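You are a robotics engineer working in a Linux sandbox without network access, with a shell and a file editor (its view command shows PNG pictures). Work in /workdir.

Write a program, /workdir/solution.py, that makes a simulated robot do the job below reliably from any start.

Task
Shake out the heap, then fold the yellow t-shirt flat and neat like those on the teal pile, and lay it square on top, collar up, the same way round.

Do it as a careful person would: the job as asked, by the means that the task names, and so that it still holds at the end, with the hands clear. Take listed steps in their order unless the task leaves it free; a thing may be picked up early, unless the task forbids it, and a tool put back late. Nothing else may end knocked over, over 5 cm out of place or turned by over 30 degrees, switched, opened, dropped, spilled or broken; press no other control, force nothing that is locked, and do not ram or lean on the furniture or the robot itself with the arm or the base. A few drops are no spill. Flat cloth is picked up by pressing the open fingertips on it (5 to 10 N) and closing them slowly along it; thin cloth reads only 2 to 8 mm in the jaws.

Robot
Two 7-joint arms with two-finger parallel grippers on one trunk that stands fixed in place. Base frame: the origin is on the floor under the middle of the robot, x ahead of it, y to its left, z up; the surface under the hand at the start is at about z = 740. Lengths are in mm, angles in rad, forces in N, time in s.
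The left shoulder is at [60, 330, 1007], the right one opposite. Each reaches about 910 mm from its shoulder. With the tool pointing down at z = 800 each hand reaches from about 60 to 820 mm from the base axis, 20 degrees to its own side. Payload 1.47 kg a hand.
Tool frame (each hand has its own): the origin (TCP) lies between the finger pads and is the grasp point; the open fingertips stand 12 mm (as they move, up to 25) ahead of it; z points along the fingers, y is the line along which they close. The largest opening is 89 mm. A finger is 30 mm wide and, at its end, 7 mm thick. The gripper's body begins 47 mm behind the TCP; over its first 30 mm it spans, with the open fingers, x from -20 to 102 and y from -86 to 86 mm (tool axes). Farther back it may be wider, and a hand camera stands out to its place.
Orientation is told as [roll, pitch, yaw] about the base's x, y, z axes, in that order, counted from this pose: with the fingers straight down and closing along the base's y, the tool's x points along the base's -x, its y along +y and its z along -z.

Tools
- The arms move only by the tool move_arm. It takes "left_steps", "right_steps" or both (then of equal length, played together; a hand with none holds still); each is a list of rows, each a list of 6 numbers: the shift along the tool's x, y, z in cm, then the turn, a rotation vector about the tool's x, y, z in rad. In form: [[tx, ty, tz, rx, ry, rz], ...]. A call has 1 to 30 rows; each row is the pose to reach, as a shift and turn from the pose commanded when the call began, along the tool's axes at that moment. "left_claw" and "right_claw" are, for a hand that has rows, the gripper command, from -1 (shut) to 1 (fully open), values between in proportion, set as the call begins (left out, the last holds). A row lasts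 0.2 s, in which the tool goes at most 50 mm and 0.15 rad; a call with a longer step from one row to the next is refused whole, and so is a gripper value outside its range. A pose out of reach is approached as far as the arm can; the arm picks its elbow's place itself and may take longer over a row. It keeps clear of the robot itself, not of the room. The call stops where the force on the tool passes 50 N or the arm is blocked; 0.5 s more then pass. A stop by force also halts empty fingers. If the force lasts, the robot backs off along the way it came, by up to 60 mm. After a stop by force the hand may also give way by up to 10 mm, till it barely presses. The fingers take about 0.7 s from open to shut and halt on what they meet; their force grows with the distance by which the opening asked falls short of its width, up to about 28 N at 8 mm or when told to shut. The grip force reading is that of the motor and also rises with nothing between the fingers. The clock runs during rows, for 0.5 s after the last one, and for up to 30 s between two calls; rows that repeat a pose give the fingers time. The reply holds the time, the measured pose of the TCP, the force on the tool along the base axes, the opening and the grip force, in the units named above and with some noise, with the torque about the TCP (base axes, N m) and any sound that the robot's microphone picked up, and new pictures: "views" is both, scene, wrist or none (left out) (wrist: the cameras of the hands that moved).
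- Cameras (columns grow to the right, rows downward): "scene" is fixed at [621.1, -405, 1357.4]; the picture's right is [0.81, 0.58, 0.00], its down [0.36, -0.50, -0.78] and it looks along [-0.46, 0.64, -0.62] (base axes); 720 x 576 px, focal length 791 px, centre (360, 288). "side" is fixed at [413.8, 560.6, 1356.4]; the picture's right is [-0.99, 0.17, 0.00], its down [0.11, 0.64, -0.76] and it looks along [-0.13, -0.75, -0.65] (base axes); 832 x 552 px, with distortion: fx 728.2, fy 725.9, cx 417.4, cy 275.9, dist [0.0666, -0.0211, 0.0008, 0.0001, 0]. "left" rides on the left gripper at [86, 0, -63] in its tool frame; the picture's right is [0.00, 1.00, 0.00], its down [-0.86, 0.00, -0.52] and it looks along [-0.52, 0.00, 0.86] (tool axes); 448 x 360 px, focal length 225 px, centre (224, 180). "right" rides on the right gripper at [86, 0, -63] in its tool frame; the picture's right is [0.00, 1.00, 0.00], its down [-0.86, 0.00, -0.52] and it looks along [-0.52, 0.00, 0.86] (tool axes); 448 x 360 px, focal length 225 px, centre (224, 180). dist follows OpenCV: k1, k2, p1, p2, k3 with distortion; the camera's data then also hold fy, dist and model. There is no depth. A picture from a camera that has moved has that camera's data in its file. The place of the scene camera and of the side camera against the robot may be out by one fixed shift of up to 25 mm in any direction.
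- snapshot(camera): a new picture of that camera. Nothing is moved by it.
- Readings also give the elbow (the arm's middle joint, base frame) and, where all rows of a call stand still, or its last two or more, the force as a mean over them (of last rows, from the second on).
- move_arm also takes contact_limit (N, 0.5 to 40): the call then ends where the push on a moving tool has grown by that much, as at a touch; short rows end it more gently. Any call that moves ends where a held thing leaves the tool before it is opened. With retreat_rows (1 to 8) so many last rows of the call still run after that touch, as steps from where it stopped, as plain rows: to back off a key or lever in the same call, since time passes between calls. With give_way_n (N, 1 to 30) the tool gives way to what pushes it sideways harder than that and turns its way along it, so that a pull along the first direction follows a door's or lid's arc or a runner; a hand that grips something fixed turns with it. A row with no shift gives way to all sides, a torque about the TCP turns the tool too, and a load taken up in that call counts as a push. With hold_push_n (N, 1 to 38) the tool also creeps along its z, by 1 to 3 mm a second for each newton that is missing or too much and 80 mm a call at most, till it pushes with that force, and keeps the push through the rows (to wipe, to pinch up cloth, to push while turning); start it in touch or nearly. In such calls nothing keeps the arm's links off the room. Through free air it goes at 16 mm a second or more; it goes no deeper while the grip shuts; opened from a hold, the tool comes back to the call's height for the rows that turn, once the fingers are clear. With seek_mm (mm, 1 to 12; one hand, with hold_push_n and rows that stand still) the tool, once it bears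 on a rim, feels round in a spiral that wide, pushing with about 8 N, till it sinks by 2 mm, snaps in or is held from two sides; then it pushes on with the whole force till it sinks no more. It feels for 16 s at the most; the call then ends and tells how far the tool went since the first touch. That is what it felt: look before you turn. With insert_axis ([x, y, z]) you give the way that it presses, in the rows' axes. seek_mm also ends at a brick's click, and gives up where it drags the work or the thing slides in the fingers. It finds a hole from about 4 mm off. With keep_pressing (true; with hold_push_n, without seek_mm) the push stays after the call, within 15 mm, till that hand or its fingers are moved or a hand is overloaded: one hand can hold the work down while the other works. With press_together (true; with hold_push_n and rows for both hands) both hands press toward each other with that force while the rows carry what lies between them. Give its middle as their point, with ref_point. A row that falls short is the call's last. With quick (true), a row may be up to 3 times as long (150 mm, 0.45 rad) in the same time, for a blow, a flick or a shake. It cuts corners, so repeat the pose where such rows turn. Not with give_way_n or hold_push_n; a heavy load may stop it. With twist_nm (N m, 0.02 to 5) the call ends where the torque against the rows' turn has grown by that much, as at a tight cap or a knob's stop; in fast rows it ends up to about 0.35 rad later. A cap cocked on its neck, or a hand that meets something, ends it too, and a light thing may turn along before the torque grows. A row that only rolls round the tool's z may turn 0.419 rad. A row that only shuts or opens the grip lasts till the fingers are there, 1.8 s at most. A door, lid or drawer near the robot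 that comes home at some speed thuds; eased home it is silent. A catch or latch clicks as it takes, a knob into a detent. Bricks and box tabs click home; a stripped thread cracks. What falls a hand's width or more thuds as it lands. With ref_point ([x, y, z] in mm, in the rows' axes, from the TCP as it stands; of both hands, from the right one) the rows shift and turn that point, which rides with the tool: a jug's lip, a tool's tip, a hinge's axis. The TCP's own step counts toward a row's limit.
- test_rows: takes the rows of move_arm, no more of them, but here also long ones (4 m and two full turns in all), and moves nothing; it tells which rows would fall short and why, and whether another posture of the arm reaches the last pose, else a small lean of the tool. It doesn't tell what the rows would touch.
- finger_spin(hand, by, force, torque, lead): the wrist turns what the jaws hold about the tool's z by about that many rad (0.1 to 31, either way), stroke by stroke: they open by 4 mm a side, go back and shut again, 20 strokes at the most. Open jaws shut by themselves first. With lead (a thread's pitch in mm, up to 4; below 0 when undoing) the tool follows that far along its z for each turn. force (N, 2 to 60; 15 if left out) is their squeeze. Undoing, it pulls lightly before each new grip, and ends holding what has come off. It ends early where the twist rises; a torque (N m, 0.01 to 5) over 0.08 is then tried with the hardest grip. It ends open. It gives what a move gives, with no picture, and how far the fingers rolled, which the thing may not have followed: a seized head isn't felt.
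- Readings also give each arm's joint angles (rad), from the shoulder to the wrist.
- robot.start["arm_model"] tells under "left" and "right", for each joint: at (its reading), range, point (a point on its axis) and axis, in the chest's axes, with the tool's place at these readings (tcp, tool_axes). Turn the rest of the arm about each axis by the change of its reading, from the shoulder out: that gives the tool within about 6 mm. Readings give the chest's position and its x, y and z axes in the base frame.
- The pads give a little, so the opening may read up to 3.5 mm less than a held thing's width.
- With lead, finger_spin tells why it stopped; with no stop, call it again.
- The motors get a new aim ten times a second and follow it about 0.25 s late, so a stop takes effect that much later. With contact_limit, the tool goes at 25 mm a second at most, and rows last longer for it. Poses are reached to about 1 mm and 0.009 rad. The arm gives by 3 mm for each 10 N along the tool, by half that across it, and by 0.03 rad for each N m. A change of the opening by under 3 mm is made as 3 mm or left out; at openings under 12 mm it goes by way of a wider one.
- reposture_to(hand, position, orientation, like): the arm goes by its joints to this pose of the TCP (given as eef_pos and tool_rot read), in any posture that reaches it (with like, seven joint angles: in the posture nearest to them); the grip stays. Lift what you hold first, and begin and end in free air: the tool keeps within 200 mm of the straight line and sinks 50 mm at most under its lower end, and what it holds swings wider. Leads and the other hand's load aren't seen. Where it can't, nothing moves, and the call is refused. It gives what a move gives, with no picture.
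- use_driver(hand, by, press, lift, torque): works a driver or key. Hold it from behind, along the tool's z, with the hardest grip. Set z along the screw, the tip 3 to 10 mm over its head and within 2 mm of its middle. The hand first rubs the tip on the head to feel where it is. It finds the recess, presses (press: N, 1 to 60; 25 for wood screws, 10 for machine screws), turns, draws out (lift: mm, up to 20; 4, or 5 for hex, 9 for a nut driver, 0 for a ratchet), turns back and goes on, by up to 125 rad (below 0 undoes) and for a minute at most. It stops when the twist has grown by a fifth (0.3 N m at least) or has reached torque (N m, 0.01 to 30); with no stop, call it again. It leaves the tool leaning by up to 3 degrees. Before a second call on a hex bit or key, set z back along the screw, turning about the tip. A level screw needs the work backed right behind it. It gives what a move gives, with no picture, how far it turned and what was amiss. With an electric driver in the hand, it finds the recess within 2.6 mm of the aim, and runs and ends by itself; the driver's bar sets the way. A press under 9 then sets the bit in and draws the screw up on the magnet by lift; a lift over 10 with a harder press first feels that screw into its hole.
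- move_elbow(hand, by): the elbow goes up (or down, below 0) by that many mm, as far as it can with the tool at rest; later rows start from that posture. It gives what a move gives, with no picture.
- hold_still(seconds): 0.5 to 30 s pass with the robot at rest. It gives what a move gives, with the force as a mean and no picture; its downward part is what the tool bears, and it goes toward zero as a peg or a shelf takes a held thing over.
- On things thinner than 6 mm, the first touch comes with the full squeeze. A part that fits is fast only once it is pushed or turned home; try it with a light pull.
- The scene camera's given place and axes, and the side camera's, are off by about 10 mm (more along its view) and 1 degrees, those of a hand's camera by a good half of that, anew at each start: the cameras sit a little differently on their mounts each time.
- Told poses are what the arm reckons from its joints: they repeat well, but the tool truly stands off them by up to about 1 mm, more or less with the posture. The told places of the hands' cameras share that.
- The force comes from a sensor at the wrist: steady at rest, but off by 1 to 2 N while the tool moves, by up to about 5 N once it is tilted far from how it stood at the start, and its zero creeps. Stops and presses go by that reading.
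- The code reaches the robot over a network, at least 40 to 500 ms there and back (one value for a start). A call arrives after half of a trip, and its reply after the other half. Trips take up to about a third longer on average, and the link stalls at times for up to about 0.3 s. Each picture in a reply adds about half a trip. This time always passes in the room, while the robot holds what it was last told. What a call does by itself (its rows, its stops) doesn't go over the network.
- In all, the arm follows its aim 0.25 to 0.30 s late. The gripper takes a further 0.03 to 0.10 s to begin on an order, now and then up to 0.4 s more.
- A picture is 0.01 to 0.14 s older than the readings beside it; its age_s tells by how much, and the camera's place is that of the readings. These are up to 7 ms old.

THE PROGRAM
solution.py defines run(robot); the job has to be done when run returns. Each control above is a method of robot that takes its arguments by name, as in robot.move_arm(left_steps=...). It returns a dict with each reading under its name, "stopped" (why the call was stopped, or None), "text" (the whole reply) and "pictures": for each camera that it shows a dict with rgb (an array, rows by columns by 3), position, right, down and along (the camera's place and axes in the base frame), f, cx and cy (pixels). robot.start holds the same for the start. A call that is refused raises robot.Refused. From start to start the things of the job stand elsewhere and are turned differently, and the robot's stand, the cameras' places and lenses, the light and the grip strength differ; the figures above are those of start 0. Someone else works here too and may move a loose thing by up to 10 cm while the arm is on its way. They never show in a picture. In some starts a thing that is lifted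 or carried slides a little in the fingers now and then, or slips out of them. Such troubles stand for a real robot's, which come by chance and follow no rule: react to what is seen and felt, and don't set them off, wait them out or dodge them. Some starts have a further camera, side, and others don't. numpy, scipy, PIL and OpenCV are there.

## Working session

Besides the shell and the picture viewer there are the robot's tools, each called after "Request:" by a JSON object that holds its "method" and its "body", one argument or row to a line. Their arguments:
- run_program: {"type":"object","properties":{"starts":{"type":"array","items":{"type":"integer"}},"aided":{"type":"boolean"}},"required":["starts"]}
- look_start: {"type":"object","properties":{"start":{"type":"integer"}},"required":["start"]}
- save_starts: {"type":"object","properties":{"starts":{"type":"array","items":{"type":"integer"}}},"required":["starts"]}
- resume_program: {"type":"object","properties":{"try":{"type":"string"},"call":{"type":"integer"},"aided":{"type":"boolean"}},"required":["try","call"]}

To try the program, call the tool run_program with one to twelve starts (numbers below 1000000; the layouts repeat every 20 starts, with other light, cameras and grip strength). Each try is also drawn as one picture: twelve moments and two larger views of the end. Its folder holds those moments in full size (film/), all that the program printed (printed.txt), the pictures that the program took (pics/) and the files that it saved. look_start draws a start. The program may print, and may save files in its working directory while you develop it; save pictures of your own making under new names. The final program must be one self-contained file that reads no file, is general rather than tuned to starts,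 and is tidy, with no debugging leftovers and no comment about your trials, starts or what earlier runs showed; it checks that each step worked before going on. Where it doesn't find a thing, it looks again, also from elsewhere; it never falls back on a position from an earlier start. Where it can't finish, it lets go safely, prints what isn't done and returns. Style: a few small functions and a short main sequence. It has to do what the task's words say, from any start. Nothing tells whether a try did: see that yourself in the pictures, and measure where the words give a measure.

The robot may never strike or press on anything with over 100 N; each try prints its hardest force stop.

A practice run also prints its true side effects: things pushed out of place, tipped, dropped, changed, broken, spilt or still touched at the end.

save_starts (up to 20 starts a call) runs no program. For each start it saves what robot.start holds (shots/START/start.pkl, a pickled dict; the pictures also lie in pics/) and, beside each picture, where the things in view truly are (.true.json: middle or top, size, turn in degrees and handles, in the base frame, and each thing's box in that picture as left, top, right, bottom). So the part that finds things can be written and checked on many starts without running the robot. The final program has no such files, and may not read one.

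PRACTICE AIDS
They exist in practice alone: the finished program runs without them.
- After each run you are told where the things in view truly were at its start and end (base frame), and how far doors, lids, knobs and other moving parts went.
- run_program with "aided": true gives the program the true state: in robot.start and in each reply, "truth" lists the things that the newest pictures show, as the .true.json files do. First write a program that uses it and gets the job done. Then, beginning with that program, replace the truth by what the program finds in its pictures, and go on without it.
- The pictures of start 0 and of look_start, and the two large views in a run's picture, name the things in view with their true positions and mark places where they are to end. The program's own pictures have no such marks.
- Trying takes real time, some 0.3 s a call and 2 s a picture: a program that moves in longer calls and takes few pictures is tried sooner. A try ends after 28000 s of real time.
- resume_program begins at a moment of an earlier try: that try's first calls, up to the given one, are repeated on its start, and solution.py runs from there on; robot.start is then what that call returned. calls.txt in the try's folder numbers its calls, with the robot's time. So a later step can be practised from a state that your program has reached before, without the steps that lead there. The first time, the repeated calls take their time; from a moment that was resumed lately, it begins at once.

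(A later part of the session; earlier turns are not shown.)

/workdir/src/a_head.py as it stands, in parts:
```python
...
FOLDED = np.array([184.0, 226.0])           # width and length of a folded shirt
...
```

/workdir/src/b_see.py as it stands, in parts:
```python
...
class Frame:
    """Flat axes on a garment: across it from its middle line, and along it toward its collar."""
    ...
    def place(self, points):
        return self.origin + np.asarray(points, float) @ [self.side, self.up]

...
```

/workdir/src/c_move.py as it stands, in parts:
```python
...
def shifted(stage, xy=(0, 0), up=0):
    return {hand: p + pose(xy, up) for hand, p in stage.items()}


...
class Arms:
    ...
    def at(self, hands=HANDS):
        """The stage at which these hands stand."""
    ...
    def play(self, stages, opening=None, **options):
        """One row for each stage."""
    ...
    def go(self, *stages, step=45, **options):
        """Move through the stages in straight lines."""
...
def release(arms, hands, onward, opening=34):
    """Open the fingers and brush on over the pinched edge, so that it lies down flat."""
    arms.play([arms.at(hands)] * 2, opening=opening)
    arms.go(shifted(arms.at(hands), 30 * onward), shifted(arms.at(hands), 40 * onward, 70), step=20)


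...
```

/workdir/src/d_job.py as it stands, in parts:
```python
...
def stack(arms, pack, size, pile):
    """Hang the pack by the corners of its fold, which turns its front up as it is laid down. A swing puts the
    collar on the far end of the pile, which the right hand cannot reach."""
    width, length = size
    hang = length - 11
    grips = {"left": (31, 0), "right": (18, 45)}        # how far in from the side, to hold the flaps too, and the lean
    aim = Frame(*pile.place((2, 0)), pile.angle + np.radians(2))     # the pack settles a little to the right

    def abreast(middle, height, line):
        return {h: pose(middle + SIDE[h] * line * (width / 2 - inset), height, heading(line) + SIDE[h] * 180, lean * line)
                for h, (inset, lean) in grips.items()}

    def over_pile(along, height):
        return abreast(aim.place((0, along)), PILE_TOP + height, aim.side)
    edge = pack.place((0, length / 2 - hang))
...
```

```bash
cd /workdir; cat src/a_head.py src/c_move.py; diff old/v21/d_job.py src/d_job.py; ls old/v21
```

```text
"""Shake out a t-shirt, fold it like those on the teal pile and lay it on top of them."""
import contextlib
import itertools

import cv2
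import numpy as np
from scipy.ndimage import binary_erosion, gaussian_filter1d, map_coordinates, maximum_filter1d
from scipy.optimize import least_squares
from scipy.spatial.transform import Rotation as Rot

HANDS = ("left", "right")
SIDE = {"left": 1, "right": -1}
OTHER = {"left": "right", "right": "left"}

# Lengths are in mm, heights count from the table's top.
TABLE = 740.0
TABLE_EDGE = 182.0
WORK = np.array([450.0, 25.0])              # middle of the free table that both hands reach
AHEAD, LEFT = np.array([1.0, 0.0]), np.array([0.0, 1.0])

# Halves of the flat shirt's outline: across from its middle line, and up from its hem.
HEMLINE = np.array([[0, 0], [154, 0], [154, 200]])
NECKLINE = np.array([[0, 414], [15, 415.5], [30, 420], [46, 429], [64, 419], [146, 386]])
FLAT_AREA = 140000.0
FOLDED = np.array([184.0, 226.0])           # width and length of a folded shirt
PACK = FOLDED - [4, 13]                     # the same on the table: it loosens a little as it is carried
PILE_TOP = 42.0

MAP_ORIGIN = np.array([150.0, -450.0])      # top-down map of the table: rows along x, columns along y
MAP_SHAPE = (500, 830)
CELL = 1.5
STEP = 2.0                                  # between the points of an outline

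FINGERTIP = 25.0                            # how far the shut fingertips stand ahead of the TCP
FINGER_MARKS = np.array([[14.9, -48.2, 10.3], [-12.7, -44.4, 9.9], [14.9, 48.2, 10.3], [-12.7, 44.4, 9.9]])
FINGER_ROW = 208                            # the open fingers hide the sides of a hand picture below this row
UPRIGHT_JOINTS = [0.0, -0.2, 0.0, 2.1, 0.5, 1.3, -1.8]
TOOL_DOWN = Rot.from_matrix(np.diag([-1.0, 1.0, -1.0]))
TIME_LIMIT = 1600.0                         # after this the job is not begun anew


class Trouble(Exception):
    """A step did not work out."""


def unit(v):
    return np.asarray(v, float) / (np.linalg.norm(v) + 1e-9)


def across(v):
    """v turned a quarter turn to the left."""
    return np.array([-v[1], v[0]], float)


def heading(v):
    return np.degrees(np.arctan2(v[1], v[0]))


def distance(a, b):
    return np.linalg.norm(np.subtract(a, b), axis=-1)


def mirrored(half):
    return np.vstack([half[:0:-1] * [-1, 1], half])


def evenly(line):
    """Points along a line, one step apart."""
    run = np.r_[0, np.cumsum(distance(line[1:], line[:-1]))]
    return np.stack([np.interp(np.arange(0, run[-1], STEP), run, c) for c in line.T], 1)




# ---------------------------------------------------------------- moving
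# A pose is [x, y, height, yaw, lean_x, lean_y]: the place of the shut fingertips, and in degrees the hand's
# turn and the lean of its fingers from straight down. A stage gives a pose for one hand or for both.

def pose(xy, height, yaw=0, lean=(0, 0)):
    return np.array([*xy, height, yaw, *lean], float)


def shifted(stage, xy=(0, 0), up=0):
    return {hand: p + pose(xy, up) for hand, p in stage.items()}


def tilt(lean):
    return Rot.from_rotvec([lean[1], -lean[0], 0], degrees=True)


def rotation(p):
    return tilt(p[4:]) * Rot.from_euler("z", p[3], degrees=True) * TOOL_DOWN


def tcp(p):
    return p[:3] + [0, 0, TABLE] - rotation(p).apply([0, 0, FINGERTIP])


def yaw_for(hand, closing, near=165):
    """The yaw, nearest to this hand's mirror image of near, at which the jaws close along this direction."""
    middle = SIDE[hand] * near
    return middle + (heading(closing) - middle) % 180 - 90


def stand_by(hand):
    return {hand: pose((360, SIDE[hand] * 430), 280, SIDE[hand] * 90)}


class Arms:
    def __init__(self, robot):
        self.robot, self.reading = robot, robot.start
        self.shoulder = {h: np.add(robot.start["chest position"], robot.start["arm_model"][h]["point"][0]) for h in HANDS}
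        self.mount = {h: mount_error(robot.start["pictures"][h], tcp(p), rotation(p)) for h, p in self.at().items()}

    def at(self, hands=HANDS):
        """The stage at which these hands stand."""
        stage = {}
        for hand in hands:
            turn = Rot.from_euler("xyz", self.reading[hand + "_tool_rot"])
            back = turn.apply([0, 0, 1])
            lean = -unit(back[:2]) * np.degrees(np.arccos(np.clip(back[2], -1, 1)))
            yaw = SIDE[hand] * (tilt(lean).inv() * turn).as_rotvec(degrees=True)[2]
            x, y, z = self.reading[hand + "_eef_pos"] - FINGERTIP * back
            stage[hand] = pose((x, y), z - TABLE, SIDE[hand] * ((yaw + 20) % 360 - 20), lean)
        return stage

    def holds(self, hand):
        return 0.8 < self.reading[hand + "_grip_width"] < 25

    def reach(self, hand, xy):
        return distance(xy, self.shoulder[hand][:2])

    def share(self, a, b):
        """Which hand takes which of two points, so that the arms neither reach far nor cross much."""
        def effort(pair):
            return max(map(self.reach, HANDS, pair)) + max(0, (pair[1] - pair[0]) @ LEFT)
        return dict(zip(HANDS, min((a, b), (b, a), key=effort)))

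    def span(self, hand, p):
        """From the shoulder to the wrist at this pose."""
        axis = rotation(p).apply([0, 0, 1])
        wrist = tcp(p) - 247 * axis - self.shoulder[hand]
        return np.hypot(wrist @ axis, np.linalg.norm(np.cross(wrist, axis)) - 76)

    def in_reach(self, hand, p, limit=618):
        """The pose, leaning as far as it must to keep the wrist neither too far from the shoulder nor too near."""
        def excess(leaning):
            span = self.span(hand, leaning)
            return max(185 - span, span - limit, 0)
        utmost = unit(p[:2] - self.shoulder[hand][:2]) * (75 if self.span(hand, p) > 400 else -75)
        return min(np.linspace(p, np.r_[p[:4], utmost], 38), key=excess) if excess(p) else p

    def play(self, stages, opening=None, **options):
        """One row for each stage."""
        for first in range(0, len(stages), 30):
            for hand, here in self.at(stages[0]).items():
                back, path = rotation(here).inv(), [stage[hand] for stage in stages[first:first + 30]]
                options[hand + "_steps"] = [np.r_[back.apply(tcp(p) - tcp(here)) / 10, (back * rotation(p)).as_rotvec()].tolist() for p in path]
                if opening is not None:
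                    options[hand + "_claw"] = opening / 44.5 - 1
            try:
                self.reading = self.robot.move_arm(**options)
            except self.robot.Refused as refusal:
                raise Trouble("a move was refused: %s" % refusal)
            if self.reading["stopped"]:
                break
        if "contact_limit" not in options and "hold_push_n" not in options:
            if any(distance(p[:3], stages[-1][h][:3]) > 25 for h, p in self.at(stages[0]).items()):
                raise Trouble("a move ended early: %s" % (self.reading["stopped"] or "out of reach"))

    def go(self, *stages, step=45, **options):
        """Move through the stages in straight lines."""
        path = [self.at(stages[0])]
        for stage in stages:
            legs = {h: (path[-1][h], self.in_reach(h, p)) for h, p in stage.items()}
            rows = 1 + int(max(max(distance(a[:3], b[:3]) / step, (abs(b[3] - a[3]) + distance(a[4:], b[4:])) / 8) for a, b in legs.values()))
            path += [{h: a + (b - a) * (k + 1) / rows for h, (a, b) in legs.items()} for k in range(rows)]
        self.play(path[1:], **options)

    def check_hold(self, hands):
        if not all(map(self.holds, hands)):
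            raise Trouble("the cloth is not in the fingers")

    def picture(self, hand):
        return corrected(self.robot.snapshot(camera=hand)["pictures"][hand], self.mount[hand])

    def elbow_up(self, hand):
        """Bring an arm whose elbow has wandered aside back to its upright posture, far from the joints' ends."""
        if abs(self.reading[hand + "_joint angles"][2]) > 0.4:
            with contextlib.suppress(self.robot.Refused):
                self.reading = self.robot.reposture_to(hand=hand, position=list(self.reading[hand + "_eef_pos"]),
                                                       orientation=list(self.reading[hand + "_tool_rot"]), like=UPRIGHT_JOINTS)


def look(arms, places, plane, height=400):
    """Top view from the cameras of the hands, held over these places; a hand without a place stands by."""
    stage = stand_by("left") | stand_by("right")
    for hand, xy in places.items():
        stage[hand] = pose(xy + SIDE[hand] * 28 * LEFT, height - 119, SIDE[hand] * 90, -SIDE[hand] * 31 * LEFT)
    arms.go(stage, opening=89)
    for hand in HANDS:
        arms.elbow_up(hand)
    return top_view([arms.picture(hand) for hand in places], plane)


def pair_over(middle, apart):
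    return {h: middle + SIDE[h] * apart / 2 * LEFT for h in HANDS}


def pinch(arms, stage, opening=30):
    """Press the open fingertips on the cloth at these poses and close them along it."""
    arms.go(shifted(stage, up=70), shifted(stage, up=9), opening=opening)
    close_on_cloth(arms, stage)


def close_on_cloth(arms, hands):
    arms.play([shifted(arms.at(hands), up=-6)] * 4, hold_push_n=7)
    arms.play([arms.at(hands)] * 3, opening=0, hold_push_n=7)
    arms.check_hold(hands)


def release(arms, hands, onward, opening=34):
    """Open the fingers and brush on over the pinched edge, so that it lies down flat."""
    arms.play([arms.at(hands)] * 2, opening=opening)
    arms.go(shifted(arms.at(hands), 30 * onward), shifted(arms.at(hands), 40 * onward, 70), step=20)


def draw_out(arms, hand):
    """Lift what one hand holds, shake it and draw it out across the table. Returns the way it trails."""
    here, way = arms.at()[hand], SIDE[hand] * LEFT
    top = {hand: arms.in_reach(hand, pose(WORK - 130 * way, 540, here[3]))}
    arms.go({hand: pose(here[:2], max(here[2], 350), here[3])}, top)
    arms.play([shifted(top, up=-100), top] * 2 + [top], quick=True)
    arms.go({hand: pose(WORK - 100 * way, 400, here[3])}, {hand: pose(WORK + 250 * way, 20, here[3])})
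    release(arms, [hand], way)
    return -way


def let_go(arms):
    """Lay down whatever is still held up, and lift the hands clear."""
    carrier = next((h for h, p in arms.at().items() if arms.holds(h) and p[2] > 120), None)
    for hand in sorted(HANDS, key=lambda h: h == carrier):
        with contextlib.suppress(Trouble):
            if hand == carrier:
                draw_out(arms, hand)
        with contextlib.suppress(Trouble):
            arms.play([arms.at([hand])] * 3, opening=60)
            arms.go(shifted(arms.at([hand]), up=80), stand_by(hand))


79c79
<         frame = collar and hem and flat_frame(shirt, hem, collar[1])
---
>         frame = hem and flat_frame(shirt, hem, collar)
187c187
<     hang = length - 14
---
>     hang = length - 11
198c198
<     pinch(arms, abreast(edge, 12, -pack.side), opening=44)
---
>     pinch(arms, abreast(edge, 12, -pack.side), opening=42)
202c202,203
<     top = shifted(top, -unit(outward) * max(0, np.linalg.norm(outward) - 890))
---
>     shortfall = unit(outward) * max(0, np.linalg.norm(outward) - 890)
>     top = shifted(top, -shortfall)
206,208c207,210
<     swing = ((-90, 0), (-180, 0), (-90, 0), (0, 0), (-20, -65), (-60, -125))
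<     arms.play([shifted(arms.at(), along * aim.up, up) for along, up in swing], quick=True)
<     arms.go(over_pile(63 - FOLDED[1] / 2, 40), over_pile(26 - FOLDED[1] / 2, 13), step=20)
---
>     aside = shortfall @ aim.side            # made up for on the way down
>     swing = ((0, -90, 0), (0, -180, 0), (0, -90, 0), (0, 0, 0), (0.45 * aside, -20, -65), (0.75 * aside, -60, -125))
>     arms.play([shifted(arms.at(), out * aim.side + along * aim.up, up) for out, along, up in swing], quick=True)
>     arms.go(over_pile(65 - FOLDED[1] / 2, 40), over_pile(28 - FOLDED[1] / 2, 17), step=20)
210c212
<     release(arms, HANDS, -aim.up, opening=44)
---
>     release(arms, HANDS, -aim.up)
a_head.py
b_see.py
c_move.py
d_job.py
```

```bash
cd /workdir; sed -n 96,126p runs/030_start308/log.txt | cut -c1-330; cat runs/030_start308/printed.txt | head -30; ls runs/030_start308 | head -40
```

```text
#83 fold_hem_up/fold_over/release t=201.5 wall=2803 l:[284  89 790] w34.0 F[0 0 0] r:[284 -48 789] w34.3 F[0 0 0]
#84 fold_hem_up/fold_over/release t=203.5 wall=2823 l:[244  88 860] w34.0 F[ 0 -1  0] r:[244 -48 859] w34.3 F[0 1 0]
#85 fold/fold_hem_up/look t=209.4 wall=2833 l:[ 374  218 1041] w88.8 F[0 0 0] r:[ 374 -163 1042] w88.8 F[0 1 0]
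#86 fold_hem_up/look/elbow_up t=211.8 wall=2837 l:[ 374  219 1041] w88.8 F[ 0 -1  0] r:[ 374 -163 1042] w88.8 F[0 1 1]
#87 fold_hem_up/look/elbow_up t=214.3 wall=2841 l:[ 374  219 1041] w88.8 F[0 0 0] r:[ 375 -163 1042] w88.8 F[0 1 1]
#89 keep half own [[284, 62, 747], [272, -22, 757], [341, 57, 759], [354, 37, 769]] neck [271.0, 26.0, 742.0] open 0.25 top 786.0
    find_shirt (0.27, [371.0, 28.0])
    fit_box (([373.0, 27.0], np.float64(178.7)), [179.0, 205.0], 5.7)
#90 locate_pile/look_at_pile/look t=218.2 wall=2849 l:[ 421  615 1042] w88.8 F[ 0 -1  0] r:[ 360 -430 1045] w88.8 F[0 0 0]
#91 look_at_pile/look/elbow_up t=220.4 wall=2852 l:[ 421  615 1042] w88.8 F[0 0 0] r:[ 360 -430 1045] w88.8 F[0 0 0]
#92 keep pile own [[284, 62, 747], [272, -22, 757], [341, 57, 759], [354, 37, 769]] neck [271.0, 26.0, 742.0] open 0.25 top 786.0
    fit_box (([434.0, 517.0], np.float64(19.6)), [173.0, 202.0], 1.7)
#93 locate_pile/look_at_pile/look t=221.6 wall=2854 l:[ 438  619 1043] w88.8 F[ 0 -1  0] r:[ 360 -430 1045] w88.8 F[0 0 0]
#94 keep pile own [[284, 62, 747], [272, -22, 757], [341, 57, 759], [354, 37, 769]] neck [271.0, 26.0, 742.0] open 0.25 top 786.0
    fit_box (([435.0, 517.0], np.float64(19.5)), [172.0, 203.0], 2.1)
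#95 stack/pinch t=228.4 wall=2878 l:[466  84 785] w41.6 F[ 0 -1  0] r:[462 -65 777] w42.2 F[-1  1  1]
#96 stack/pinch t=230.5 wall=2931 l:[466  84 772] w41.9 F[-1  1  5] r:[464 -59 768] w42.2 F[ 1 -1  7]
#97 stack/pinch t=231.8 wall=2965 l:[467  83 774] w5.6 F[-1  0  3] r:[462 -58 769] w2.3 F[0 0 1] 
      !stopped in row 1 (right hand): the force on the tool passed its limit at 50 N (the readings are from after the stop); the commanded pose is now the measured one
#98 stack t=234.9 wall=3080 l:[ 355   88 1037] w5.6 F[ 0 -1  0] r:[ 352  -62 1030] w2.3 F[0 2 0]
#99 stack t=239.8 wall=3205 l:[ 443  565 1032] w5.6 F[ 0 -1  0] r:[ 486  426 1023] w2.3 F[0 1 0]
#100 stack t=241.8 wall=3264 l:[384 555 908] w5.6 F[ 0 -1  0] r:[426 417 900] w2.0 F[0 1 0]
#101 stack t=243.9 wall=3338 l:[337 543 824] w5.9 F[1 0 2] r:[389 404 815] w2.0 F[2 1 3]
#102 stack/release t=245.4 wall=3378 l:[337 543 823] w34.0 F[ 0 -1  0] r:[389 404 814] w34.0 F[0 1 1]
#103 stack/release t=247.4 wall=3419 l:[300 528 893] w34.0 F[0 0 0] r:[351 390 884] w34.0 F[0 1 0]
#104 check_stack/look_at_pile/look t=254.1 wall=3431 l:[ 439  619 1042] w88.8 F[0 0 0] r:[ 360 -430 1047] w88.8 F[0 0 0]
#105 look_at_pile/look/elbow_up t=255.5 wall=3433 l:[ 439  620 1042] w88.8 F[ 0 -1  0] r:[ 361 -429 1047] w88.8 F[0 0 0]
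#106 keep end own [[479, 585, 788], [521, 421, 763], [529, 551, 785], [476, 533, 787]] neck [545.0, 563.0, 772.0] open 0.32 top 814.0
    find_shirt (0.31, [447.0, 518.0])
    fit_box (([444.0, 511.0], np.float64(23.1)), [204.0, 224.0], 7.4)
>>> rejected: the folded shirt differs in size
calls.txt
film
film.png
full.txt
k005_open.pkl
k017_open.pkl
k032_open.pkl
k046_open.pkl
k060_open.pkl
k069_side.pkl
k078_side.pkl
k089_half.pkl
k092_pile.pkl
k094_pile.pkl
k106_end.pkl
log.txt
pics
printed.txt
solution.py
```

```bash
cd /workdir; ls runs | tail -30; for s in 300 302 305 307 308 309 310 313 314 315 316 319; do echo $s $(tail -1 runs/026_start$s/calls.txt | cut -c1-80); done; nproc
```

```text
025_start217
025_start218
026_start300
026_start302
026_start305
026_start307
026_start308
026_start309
026_start310
026_start313
026_start314
026_start315
026_start316
026_start319
027_start308
028_start308
029_start308
030_start202
030_start209
030_start217
030_start218
030_start300
030_start307
030_start308
030_start309
030_start310
030_start314
030_start315
030_start316
x308
300 163 396.2 s snapshot
302 108 282.2 s snapshot
305 106 249.0 s snapshot
307 429 1183.9 s snapshot
308 683 1702.1 s move_arm
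309 425 1109.5 s snapshot
310 245 580.0 s snapshot
313 164 430.6 s snapshot
314 191 457.4 s snapshot
315 219 574.9 s snapshot
316 407 959.2 s snapshot
319 163 398.9 s snapshot
2
```

```bash
cd /workdir; grep -l "force on the tool passed" runs/02[2-9]*/log.txt runs/030*/log.txt 2>/dev/null; for s in 202 209 217 218 300 307 308 309 310 314 315 316; do echo $s; grep "stack/pinch" runs/030_start$s/log.txt | cut -c1-140 | tail -2; done; sed -n 1,200p src/b_see.py | grep -n "def "; wc -l src/*
```

```text
runs/030_start308/log.txt
202
#177 stack/pinch t=463.7 wall=4874 l:[431 100 774] w42.3 F[0 0 4] r:[433 -52 770] w42.3 F[ 0 -2  6]
#178 stack/pinch t=465.9 wall=4917 l:[432  99 774] w4.8 F[ 1 -1  7] r:[433 -50 770] w5.7 F[-1 -2  7]
209
#97 stack/pinch t=226.6 wall=2862 l:[455  96 774] w42.0 F[0 0 2] r:[458 -58 773] w42.3 F[-2 -2  2]
#98 stack/pinch t=229.1 wall=2936 l:[455  95 773] w4.8 F[-1  0  7] r:[458 -55 772] w4.8 F[-2 -3  6]
217
#133 stack/pinch t=329.3 wall=4015 l:[449  79 772] w42.2 F[0 0 5] r:[452 -72 772] w42.9 F[ 0 -2  8]
#134 stack/pinch t=331.2 wall=4061 l:[450  77 774] w7.0 F[ 0 -1  7] r:[452 -71 772] w6.3 F[-2 -1  8]
218
#112 stack/pinch t=264.2 wall=3393 l:[439  85 773] w41.9 F[0 0 4] r:[438 -66 774] w41.5 F[ 2 -1  2]
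#113 stack/pinch t=267.5 wall=3484 l:[440  84 775] w6.8 F[ 0 -1  7] r:[438 -62 770] w4.3 F[ 1 -3  7]
300
#109 stack/pinch t=269.0 wall=3491 l:[446  95 773] w42.4 F[0 0 4] r:[447 -46 770] w41.9 F[ 0 -1  5]
#110 stack/pinch t=270.9 wall=3555 l:[447  94 775] w7.2 F[ 0 -1  7] r:[447 -44 769] w6.1 F[-1 -2  7]
307
#95 stack/pinch t=255.7 wall=3374 l:[427 108 773] w41.7 F[0 1 5] r:[431 -39 772] w42.8 F[ 0 -1  9]
#96 stack/pinch t=257.6 wall=3434 l:[427 107 774] w6.4 F[ 0 -1  7] r:[430 -38 772] w5.6 F[ 0  0 10]
308
#96 stack/pinch t=230.5 wall=2931 l:[466  84 772] w41.9 F[-1  1  5] r:[464 -59 768] w42.2 F[ 1 -1  7]
#97 stack/pinch t=231.8 wall=2965 l:[467  83 774] w5.6 F[-1  0  3] r:[462 -58 769] w2.3 F[0 0 1] 
309
#125 stack/pinch t=312.1 wall=3850 l:[435  92 773] w42.3 F[-1  0  3] r:[443 -53 773] w42.0 F[-1 -2  6]
#126 stack/pinch t=314.2 wall=3899 l:[435  92 775] w5.6 F[-1  0  7] r:[443 -52 772] w5.6 F[-2 -2  8]
310
#107 stack/pinch t=237.2 wall=3313 l:[444  83 773] w42.4 F[0 0 4] r:[448 -55 768] w42.9 F[-1 -2  8]
#108 stack/pinch t=239.0 wall=3373 l:[445  82 773] w6.8 F[1 0 7] r:[448 -54 768] w4.4 F[-1 -2  9]
314
#111 stack/pinch t=271.4 wall=3770 l:[447  85 772] w42.4 F[0 1 4] r:[446 -60 773] w42.8 F[-1 -2  9]
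#112 stack/pinch t=273.0 wall=3810 l:[448  85 775] w6.0 F[-1  1  7] r:[446 -60 773] w6.8 F[ 0 -1  8]
315
#125 stack/pinch t=313.1 wall=4013 l:[441  68 772] w42.0 F[-1  1  6] r:[432 -66 771] w42.4 F[-1 -2  5]
#126 stack/pinch t=315.3 wall=4059 l:[443  67 773] w6.8 F[2 0 7] r:[432 -65 771] w6.8 F[-1 -2  8]
316
#153 stack/pinch t=373.5 wall=4444 l:[448  90 772] w42.0 F[-1  1  5] r:[445 -61 771] w42.8 F[1 0 9]
#154 stack/pinch t=375.1 wall=4459 l:[448  89 774] w5.7 F[-2  1  8] r:[445 -61 771] w6.1 F[ 0 -1 11]
3:def project(pic, points):
10:def corrected(pic, error):
17:def finger_marks(rgb):
33:def mount_error(pic, tool_pos, tool_rot):
38:    def misfit(error):
43:def largest(mask):
48:def rectified(pic, height):
63:def top_view(pics, height):
74:def sample(layer, points):
82:    def __init__(self, view, mask):
94:    def inward(self, point, radius=40):
97:    def extreme(self, direction):
100:    def corners(self, arm=15):
106:    def stitching(self):
119:    def __init__(self, x, y, angle):
124:    def place(self, points):
127:    def local(self, points):
131:def teal(view):
136:def find_shirt(view):
141:def redness(shirt):
147:def face_up(shirt):
151:def find_hem(shirt):
165:def find_collar(shirt):
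167:    def directions(line):
183:def guess_shoulders(shirt, a, b):
190:def guess_hem(shirt, trail):
196:def flat_frame(shirt, hem, collar):
200:    def gaps(guess):
   72 src/a_head.py
  238 src/b_see.py
  178 src/c_move.py
  244 src/d_job.py
  732 total
```

```bash
cd /workdir; mkdir -p old/v22; cp src/*.py old/v22/
python3 - <<'E'
import re
p='src/d_job.py'; s=open(p).read()
def rep(a,b):
    global s
    assert s.count(a)==1,(a,s.count(a)); s=s.replace(a,b)
rep("hang = length - 11","hang = length - 14")
rep('{"left": (31, 0), "right": (18, 45)}','{"left": (33, 0), "right": (18, 45)}')
rep("aim = Frame(*pile.place((2, 0)), pile.angle + np.radians(2))     # the pack settles a little to the right",
    "aim = Frame(*pile.origin, pile.angle + np.radians(2))        # the pack turns back a little as it settles")
rep("-pack.side), opening=42)","-pack.side), opening=44)")
rep("over_pile(65 - FOLDED[1] / 2, 40), over_pile(28 - FOLDED[1] / 2, 17)","over_pile(68 - FOLDED[1] / 2, 40), over_pile(31 - FOLDED[1] / 2, 16)")
open(p,'w').write(s)
p='src/a_head.py'; s=open(p).read()
rep("PACK = FOLDED - [4, 13]","PACK = FOLDED - [6, 13]")
open(p,'w').write(s)
p='src/c_move.py'; s=open(p).read()
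rep("def release(arms, hands, onward, opening=34):","def release(arms, hands, onward):")
rep("arms.play([arms.at(hands)] * 2, opening=opening)\n    arms.go(shifted(arms.at(hands), 30","arms.play([arms.at(hands)] * 2, opening=34)\n    arms.go(shifted(arms.at(hands), 30")
open(p,'w').write(s)
E
grep -n "release(" src/*.py; cat dev/mk.sh; head -30 dev/mock.py; cat src/b_see.py
```

```text
src/c_move.py:150:def release(arms, hands, onward):
src/c_move.py:163:    release(arms, [hand], way)
src/d_job.py:45:    release(arms, HANDS, -trail)
src/d_job.py:107:    release(arms, HANDS, unit(sum(unit(way[:2]) for way in ways.values())))
src/d_job.py:212:    release(arms, HANDS, -aim.up)
cd /workdir; cat src/a_head.py src/b_see.py src/c_move.py src/d_job.py dev/spy.py "$@" > solution.py; python3 -m py_compile solution.py && echo ok
import pickle,sys,glob,numpy as np,os,time
os.makedirs('/tmp/mock_start7',exist_ok=True); os.chdir('/tmp/mock_start7')
src=''.join(open('/workdir/src/'+f).read() for f in ('a_head.py','b_see.py','c_move.py','d_job.py'))
exec(src)
class Mock:
    class Refused(Exception): pass
    def __init__(s):
        s.start=pickle.load(open('/workdir/shots/7/start.pkl','rb')); s.r={k:v for k,v in s.start.items() if k!='pictures'}; s.r['stopped']=None
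    def move_arm(s,**kw):
        k=3 if kw.get('quick') else 1
        for h in HANDS:
            rows=kw.get(h+'_steps')
            if rows is None: continue
            assert 1<=len(rows)<=30
            rows=np.array(rows); P=np.vstack([np.zeros(3),rows[:,:3]*10]); R=Rot.from_rotvec(np.vstack([np.zeros(3),rows[:,3:]]))
            d=np.linalg.norm(np.diff(P,axis=0),axis=1).max(); a=(R[:-1].inv()*R[1:]).magnitude().max()
            assert d<=50*k and a<=.15*k,(d,a)
            R00=Rot.from_euler('xyz',s.r[h+'_tool_rot'])*TOOL_DOWN
            for q,rr in zip(P[1:],R[1:]):
                ax=(R00*rr).apply([0,0,1]); wr=np.array(s.r[h+'_eef_pos'])+R00.apply(q)-247*ax-[60,SIDE[h]*330,1007]
                sp=np.hypot(wr@ax,np.linalg.norm(np.cross(wr,ax))-76)
                if not 165<sp<635: print('   REACH',h,round(sp))
            R0=Rot.from_euler('xyz',s.r[h+'_tool_rot'])*TOOL_DOWN
            s.r[h+'_eef_pos']=np.array(s.r[h+'_eef_pos'])+R0.apply(P[-1]); s.r[h+'_tool_rot']=(R0*R[-1]*TOOL_DOWN.inv()).as_euler('xyz')
            if h+'_claw' in kw:
                assert -1<=kw[h+'_claw']<=1
                s.r[h+'_grip_width']=max(3,(kw[h+'_claw']+1)*44.5)
            n=len(rows)
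        s.r['time_s']+=n*.2+.5
        f=sys._getframe(1); names=[]
# ---------------------------------------------------------------- seeing

def project(pic, points):
    d = np.asarray(points, float) - pic["position"]
    depth = np.maximum(d @ pic["along"], 1e-3)
    return np.stack([pic["cx"] + pic["f"] * (d @ pic["right"]) / depth,
                     pic["cy"] + pic["f"] * (d @ pic["down"]) / depth], -1)


def corrected(pic, error):
    """The picture with its camera shifted and turned by the error of its mount."""
    axes = np.array([pic["right"], pic["down"], pic["along"]])
    right, down, along = Rot.from_rotvec(error[3:]).as_matrix().T @ axes
    return dict(pic, position=pic["position"] + error[:3] @ axes, right=right, down=down, along=along)


def finger_marks(rgb):
    """Pixels of the two front corners of each open fingertip."""
    zoom, marks = 4, []
    value = cv2.GaussianBlur(rgb.max(2).astype(np.float32), (0, 0), 0.6)
    value = cv2.resize(value, None, fx=zoom, fy=zoom, interpolation=cv2.INTER_CUBIC)
    rows, cols = value.shape
    for mirror in (1, -1):
        half = value[rows // 2:, ::mirror][:, :cols // 2]
        dark, light = np.percentile(half, (5, 65))
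        mask = (half < 0.6 * dark + 0.4 * light).astype(np.uint8)
        v, u = np.nonzero(largest(cv2.morphologyEx(mask, cv2.MORPH_OPEN, np.ones((25, 25), np.uint8))))
        for a, b in ((u[v < v.min() + 6 * zoom].mean(), v.min()), (u.max(), v[u > u.max() - zoom].mean())):
            marks.append([a + 0.5 if mirror > 0 else cols - a - 0.5, b + 0.5 + rows // 2])
    return np.array(marks) / zoom


def mount_error(pic, tool_pos, tool_rot):
    """How far a hand camera sits off its told place, judged from where it sees its own fingers."""
    seen, marks = finger_marks(pic["rgb"]), tool_pos + tool_rot.apply(FINGER_MARKS)
    noise, spread = np.array([[0.5, 0.4], [0.4, 1.2]] * 2), np.array([5, 5, 8, 0.008, 0.008, 0.008])

    def misfit(error):
        return np.r_[((project(corrected(pic, error), marks) - seen) / noise).ravel(), error / spread]
    return least_squares(misfit, np.zeros(6), x_scale=spread, loss="soft_l1").x


def largest(mask):
    count, labels, stats, _ = cv2.connectedComponentsWithStats(mask.astype(np.uint8))
    return labels == 1 + np.argmax(stats[1:, cv2.CC_STAT_AREA]) if count > 1 else np.zeros(mask.shape, bool)


def rectified(pic, height):
    """Map of the plane at this height from one hand picture, with the table's colour scaled to 1, and its weights."""
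    cells = np.indices(MAP_SHAPE).transpose(1, 2, 0) * CELL + MAP_ORIGIN
    points = np.dstack([cells, np.full(MAP_SHAPE, TABLE + height)])
    u, v = project(pic, points).astype(np.float32).transpose(2, 0, 1)
    rows, cols = pic["rgb"].shape[:2]
    image = cv2.remap(pic["rgb"].astype(np.float32), u, v, cv2.INTER_CUBIC).clip(1, 255)
    inside = (u > 1) & (u < cols - 2) & (v > 1) & (v < rows - 2) & (cells[..., 0] > TABLE_EDGE)
    valid = inside & ~((v > FINGER_ROW) & (np.abs(u - pic["cx"]) > 65))
    grey = image[valid & (image.min(2) > 0.7 * image.max(2)) & (image.min(2) > 45)]
    if not len(grey):
        raise Trouble("the table is not in view")
    return image / np.median(grey, 0), valid * (300 / distance(points, pic["position"])) ** 24


def top_view(pics, height):
    """One map from the pictures of one hand or both; two are slid along x until they agree where they overlap."""
    images, weights = map(np.array, zip(*[rectified(pic, height) for pic in pics]))
    tints = (images[..., 2] / images[..., 1]).clip(0.7, 1)
    slide = min(range(-6, 7), key=lambda k: np.abs(np.roll(tints[0], k, 0) - np.roll(tints[-1], -k, 0))[weights.all(0)].sum())
    for layers in (images, weights):
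        layers[0] = np.roll(layers[0], slide, 0)
        layers[-1] = np.roll(layers[-1], -slide, 0)
    return ((images * weights[..., None]).sum(0) + 1e-30) / (weights.sum(0)[..., None] + 1e-30)


def sample(layer, points):
    """The values of a layer of the top view at these places."""
    return map_coordinates(layer, np.moveaxis((points - MAP_ORIGIN) / CELL, -1, 0), order=1, mode="nearest")


class Shape:
    """A region of the top view: its mask, its cells and its outline (base x, y; anticlockwise)."""

    def __init__(self, view, mask):
        mask = largest(cv2.morphologyEx(mask.astype(np.uint8), cv2.MORPH_OPEN, np.ones((3, 3), np.uint8)))
        if mask.sum() * CELL ** 2 < 5000:
            raise Trouble("not in view")
        ring = cv2.findContours(mask.astype(np.uint8), cv2.RETR_EXTERNAL, cv2.CHAIN_APPROX_NONE)[0][0]
        self.view = view
        self.mask = cv2.fillPoly(np.zeros(MAP_SHAPE, np.uint8), [ring], 1) > 0
        self.cells = np.argwhere(self.mask) * CELL + MAP_ORIGIN
        self.area, self.middle = len(self.cells) * CELL ** 2, self.cells.mean(0)
        ring = gaussian_filter1d(ring[:, 0, ::-1] * CELL + MAP_ORIGIN, 1.5, axis=0, mode="wrap")
        self.outline = evenly(ring[::1 if cv2.contourArea(ring.astype(np.float32), True) > 0 else -1])

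    def inward(self, point, radius=40):
        return unit(self.cells[distance(self.cells, point) < radius].mean(0) - point)

    def extreme(self, direction):
        return self.outline[np.argmax(self.outline @ unit(direction))]

    def corners(self, arm=15):
        """Indices of the outline's outward corners."""
        ahead, behind = (np.roll(self.outline, k, 0) - self.outline for k in (-arm, arm))
        turn = np.angle((ahead @ [1, 1j]) / -(behind @ [1, 1j]), deg=True)
        return np.nonzero((turn > 35) & (turn == maximum_filter1d(turn, arm, mode="wrap")))[0]

    def stitching(self):
        """For each outline point: does a thin dark line run beside the edge there, as along a hem?"""
        tangent = gaussian_filter1d(self.outline, 5, axis=0, order=1, mode="wrap")
        normal = tangent[:, ::-1] * [-1, 1] / (np.linalg.norm(tangent, axis=1, keepdims=True) + 1e-9)
        points = self.outline[:, None] + normal[:, None] * np.arange(6, 26)[:, None]
        light = gaussian_filter1d(np.log(sample(self.view[..., :2].sum(2), points)), 4, axis=0, mode="wrap")
        dip = np.minimum(light[:, :-8], light[:, 8:]) - light[:, 4:-4]
        return dip.max(1) > 0.02


class Frame:
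    """Flat axes on a garment: across it from its middle line, and along it toward its collar."""

    def __init__(self, x, y, angle):
        self.origin, self.angle = np.array([x, y]), angle
        self.up = np.array([np.cos(angle), np.sin(angle)])
        self.side = across(self.up)

    def place(self, points):
        return self.origin + np.asarray(points, float) @ [self.side, self.up]

    def local(self, points):
        return (points - self.origin) @ np.array([self.side, self.up]).T


def teal(view):
    red, green, blue = view.transpose(2, 0, 1)
    return (red < 0.62 * green) & (blue > 0.7 * green) & (green > 0.08)


def find_shirt(view):
    red, green, blue = view.transpose(2, 0, 1)
    return Shape(view, (blue < 0.84 * green) & (green > 0.1))


def redness(shirt):
    """1 on the plain cloth, less on its green print."""
    ratio = shirt.view[..., 0] / shirt.view[..., 1]
    return ratio / np.median(ratio[shirt.mask])


def face_up(shirt):
    return np.sum(redness(shirt)[shirt.mask] < 0.75) * CELL ** 2 > 400


def find_hem(shirt):
    """The two corners with the longest straight stitched edge between them; the shirt lies to its left."""
    stitched, corners, count = shirt.stitching(), shirt.corners(), len(shirt.outline)
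    best, best_score = None, 130
    for i, j in itertools.permutations(corners, 2):
        path = np.arange(i, i + (j - i) % count + 1) % count
        a, b = shirt.outline[i], shirt.outline[j]
        straight = np.abs((shirt.outline[path] - a) @ across(unit(b - a))).max() < 35
        score = distance(a, b) - STEP * np.sum(~stitched[path])
        if straight and 230 < distance(a, b) < 345 and score > best_score:
            best, best_score = (a, b), score
    return best if shirt.area > 0.5 * FLAT_AREA else None


def find_collar(shirt):
    """A spot on each shoulder and the neck between them, if they lie open along the outline."""
    def directions(line):
        return gaussian_filter1d(np.diff(line, axis=0), 2, axis=0, mode="wrap") @ [1, 1j]

    count, errors = len(shirt.outline), []
    runs = directions(shirt.outline)[(np.arange(count)[:, None] + np.arange(-66, 66)) % (count - 1)]
    for stretch in (0.91, 1.09):
        pattern = directions(evenly(mirrored(NECKLINE) * [stretch, -1]))
        turns = runs / pattern[len(pattern) // 2 - 66:][:132]
        errors.append(np.angle(turns / turns.mean(1, keepdims=True), deg=True).std(1))
    errors = np.min(errors, 0)
    a, neck, b = shirt.outline[(np.argmin(errors) + np.array([-70, 0, 70])) % count]
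    if errors.min() > 11.2 or distance(a, b) < 220 or shirt.area < 0.35 * FLAT_AREA:
        return None
    return a + 11 * shirt.inward(a), neck, b + 11 * shirt.inward(b)


def guess_shoulders(shirt, a, b):
    """A spot on each shoulder, judged from the corners of the hem."""
    frame = Frame(*(a + b) / 2, np.radians(heading(across(b - a))))
    a, b = (shirt.outline[np.argmin(distance(shirt.outline, p))] for p in frame.place([(-135, 395), (135, 395)]))
    return (a + 12 * shirt.inward(a), b + 12 * shirt.inward(b)) if distance(a, b) > 225 else None


def guess_hem(shirt, trail):
    """The corners that trailed last as the shirt was laid down by its shoulders."""
    a, b = shirt.extreme(trail - across(trail)), shirt.extreme(trail + across(trail))
    return (a, b) if 230 < distance(a, b) < 345 and shirt.area > 0.8 * FLAT_AREA else None


def flat_frame(shirt, hem, collar):
    """The shirt's frame, if it lies smooth with both sleeves out."""
    pattern = np.vstack([evenly(mirrored(half)) for half in (HEMLINE, NECKLINE)])[::4]

    def gaps(guess):
        return distance(Frame(*guess).place(pattern)[:, None], shirt.outline).min(1)
    fit = least_squares(gaps, [*np.mean(hem, 0), np.radians(heading(across(hem[1] - hem[0])))], x_scale=[1, 1, 0.01])
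    neck = Frame(*fit.x).place(NECKLINE[0])
    if collar and distance(collar[1], neck) < 20:
        neck = collar[1]
    up = unit(neck - np.mean(hem, 0))
    best = [*(neck - NECKLINE[0, 1] * up), np.radians(heading(up))]
    sides = Frame(*best).local(shirt.outline)[:, 0]
    return Frame(*best) if gaps(best).max() < 28 and min(sides.max(), -sides.min()) > 183 and distance(*hem) > 295 else None


def fit_box(shape, frame):
    """The frame in the middle of the rectangle that best matches the outline, turned about like the given one,
    the rectangle's size, and how far the shape sticks out at its sides."""
    def misfit(guess):
        return (np.abs(Frame(*guess[:3]).local(shape.outline)) - guess[3:] / 2).max(1)
    first = [*shape.middle, frame.angle, *np.sqrt(12) * frame.local(shape.cells).std(0)]
    fit = least_squares(misfit, first, x_scale=[1, 1, 0.01, 1, 1], loss="cauchy", f_scale=5)
    box = Frame(*fit.x[:3])
    return box, fit.x[3:], np.abs(box.local(shape.outline)[:, 0]).max() - fit.x[3] / 2


def collar_offset(pack, frame):
    """How far the round seam of a folded shirt's collar lies off the middle line; far off if it does not show."""
    light = np.log(pack.view[..., 0])
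    lines = (cv2.GaussianBlur(light, (0, 0), 2) - light).clip(-0.08, 0.08) * binary_erosion(pack.mask, iterations=3)
    centres, angles = np.mgrid[-50:51, 80:150].reshape(2, -1).T, np.radians(np.arange(-60, 61, 3))
    scores = sample(lines, frame.place(centres[:, None] + 62 * np.stack([np.sin(angles), -np.cos(angles)], 1))).mean(1)
    return abs(centres[np.argmax(scores), 0]) if scores.max() > 0.018 else FOLDED[0]


def ridge_shade(pack, frame):
    """How much darker than their surroundings the darkest parts of a folded shirt's front are."""
    plain = binary_erosion(pack.mask & (redness(pack) > 0.9), iterations=4) * 1.0
    fine, broad = (cv2.GaussianBlur(pack.view[..., 0] * plain, (0, 0), s) / (cv2.GaussianBlur(plain, (0, 0), s) + 1e-9) for s in (2, 20))
    front = frame.place(np.mgrid[-70:70, -95:40].reshape(2, -1).T)
    front = front[sample(plain, front) > 0.99]
    return 1 - np.percentile(sample(fine, front) / sample(broad, front), 1) if len(front) else 1
```

```bash
cd /workdir; python3 dev/mock.py $(for k in k074_open k084_side k093_side k104_half k107_pile k109_pile k121_end; do echo 025_start218/$k; done) | tail -14; cat src/a_head.py src/b_see.py src/c_move.py src/d_job.py > solution.py; python3 -m py_compile solution.py && echo compiled; grep -n "open(\|truth\|pickle\|spy" solution.py; python3 -m pyflakes solution.py 2>/dev/null; mkdir -p old/v23; cp src/*.py old/v23/; cp solution.py old/v23/solution.py; wc -l solution.py
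```

```text
59 look_at_pile/look/go [420 603 281  90   0 -31] [ 360 -430  280  -90    0    0]
60 look_at_pile/look/go [434 647 281  90   0 -31] [ 360 -430  280  -90    0    0]
66 pinch/go [453  84  21 273   0   0] [459 -42  21 -87  -2  45]
67 pinch/close_on_cloth [453  84  15 273   0   0] [459 -42  15 -87  -2  45]
68 pinch/close_on_cloth [453  84  15 273   0   0] [459 -42  15 -87  -2  45]
71 go [343  78 277 273   0   0] [350 -47 277 -87  -2  45]
76 go [476 588 274 264  12   7] [464 463 274 -96  23  58]
77  [418 611 149 264  12   7] [406 486 149 -96  23  58]
79 go [358 623  58 264   0   0] [346 498  58 -96  15  59]
80 release [358 623  58 264   0   0] [346 498  58 -96  15  59]
82 release/go [318 627 128 264   0   0] [306 502 128 -96  15  59]
88 look_at_pile/look/go [434 648 281  90   0 -31] [ 360 -430  280  -90    0    0]
The shirt lies folded on the pile.
1.408092975616455
compiled
732 solution.py
```

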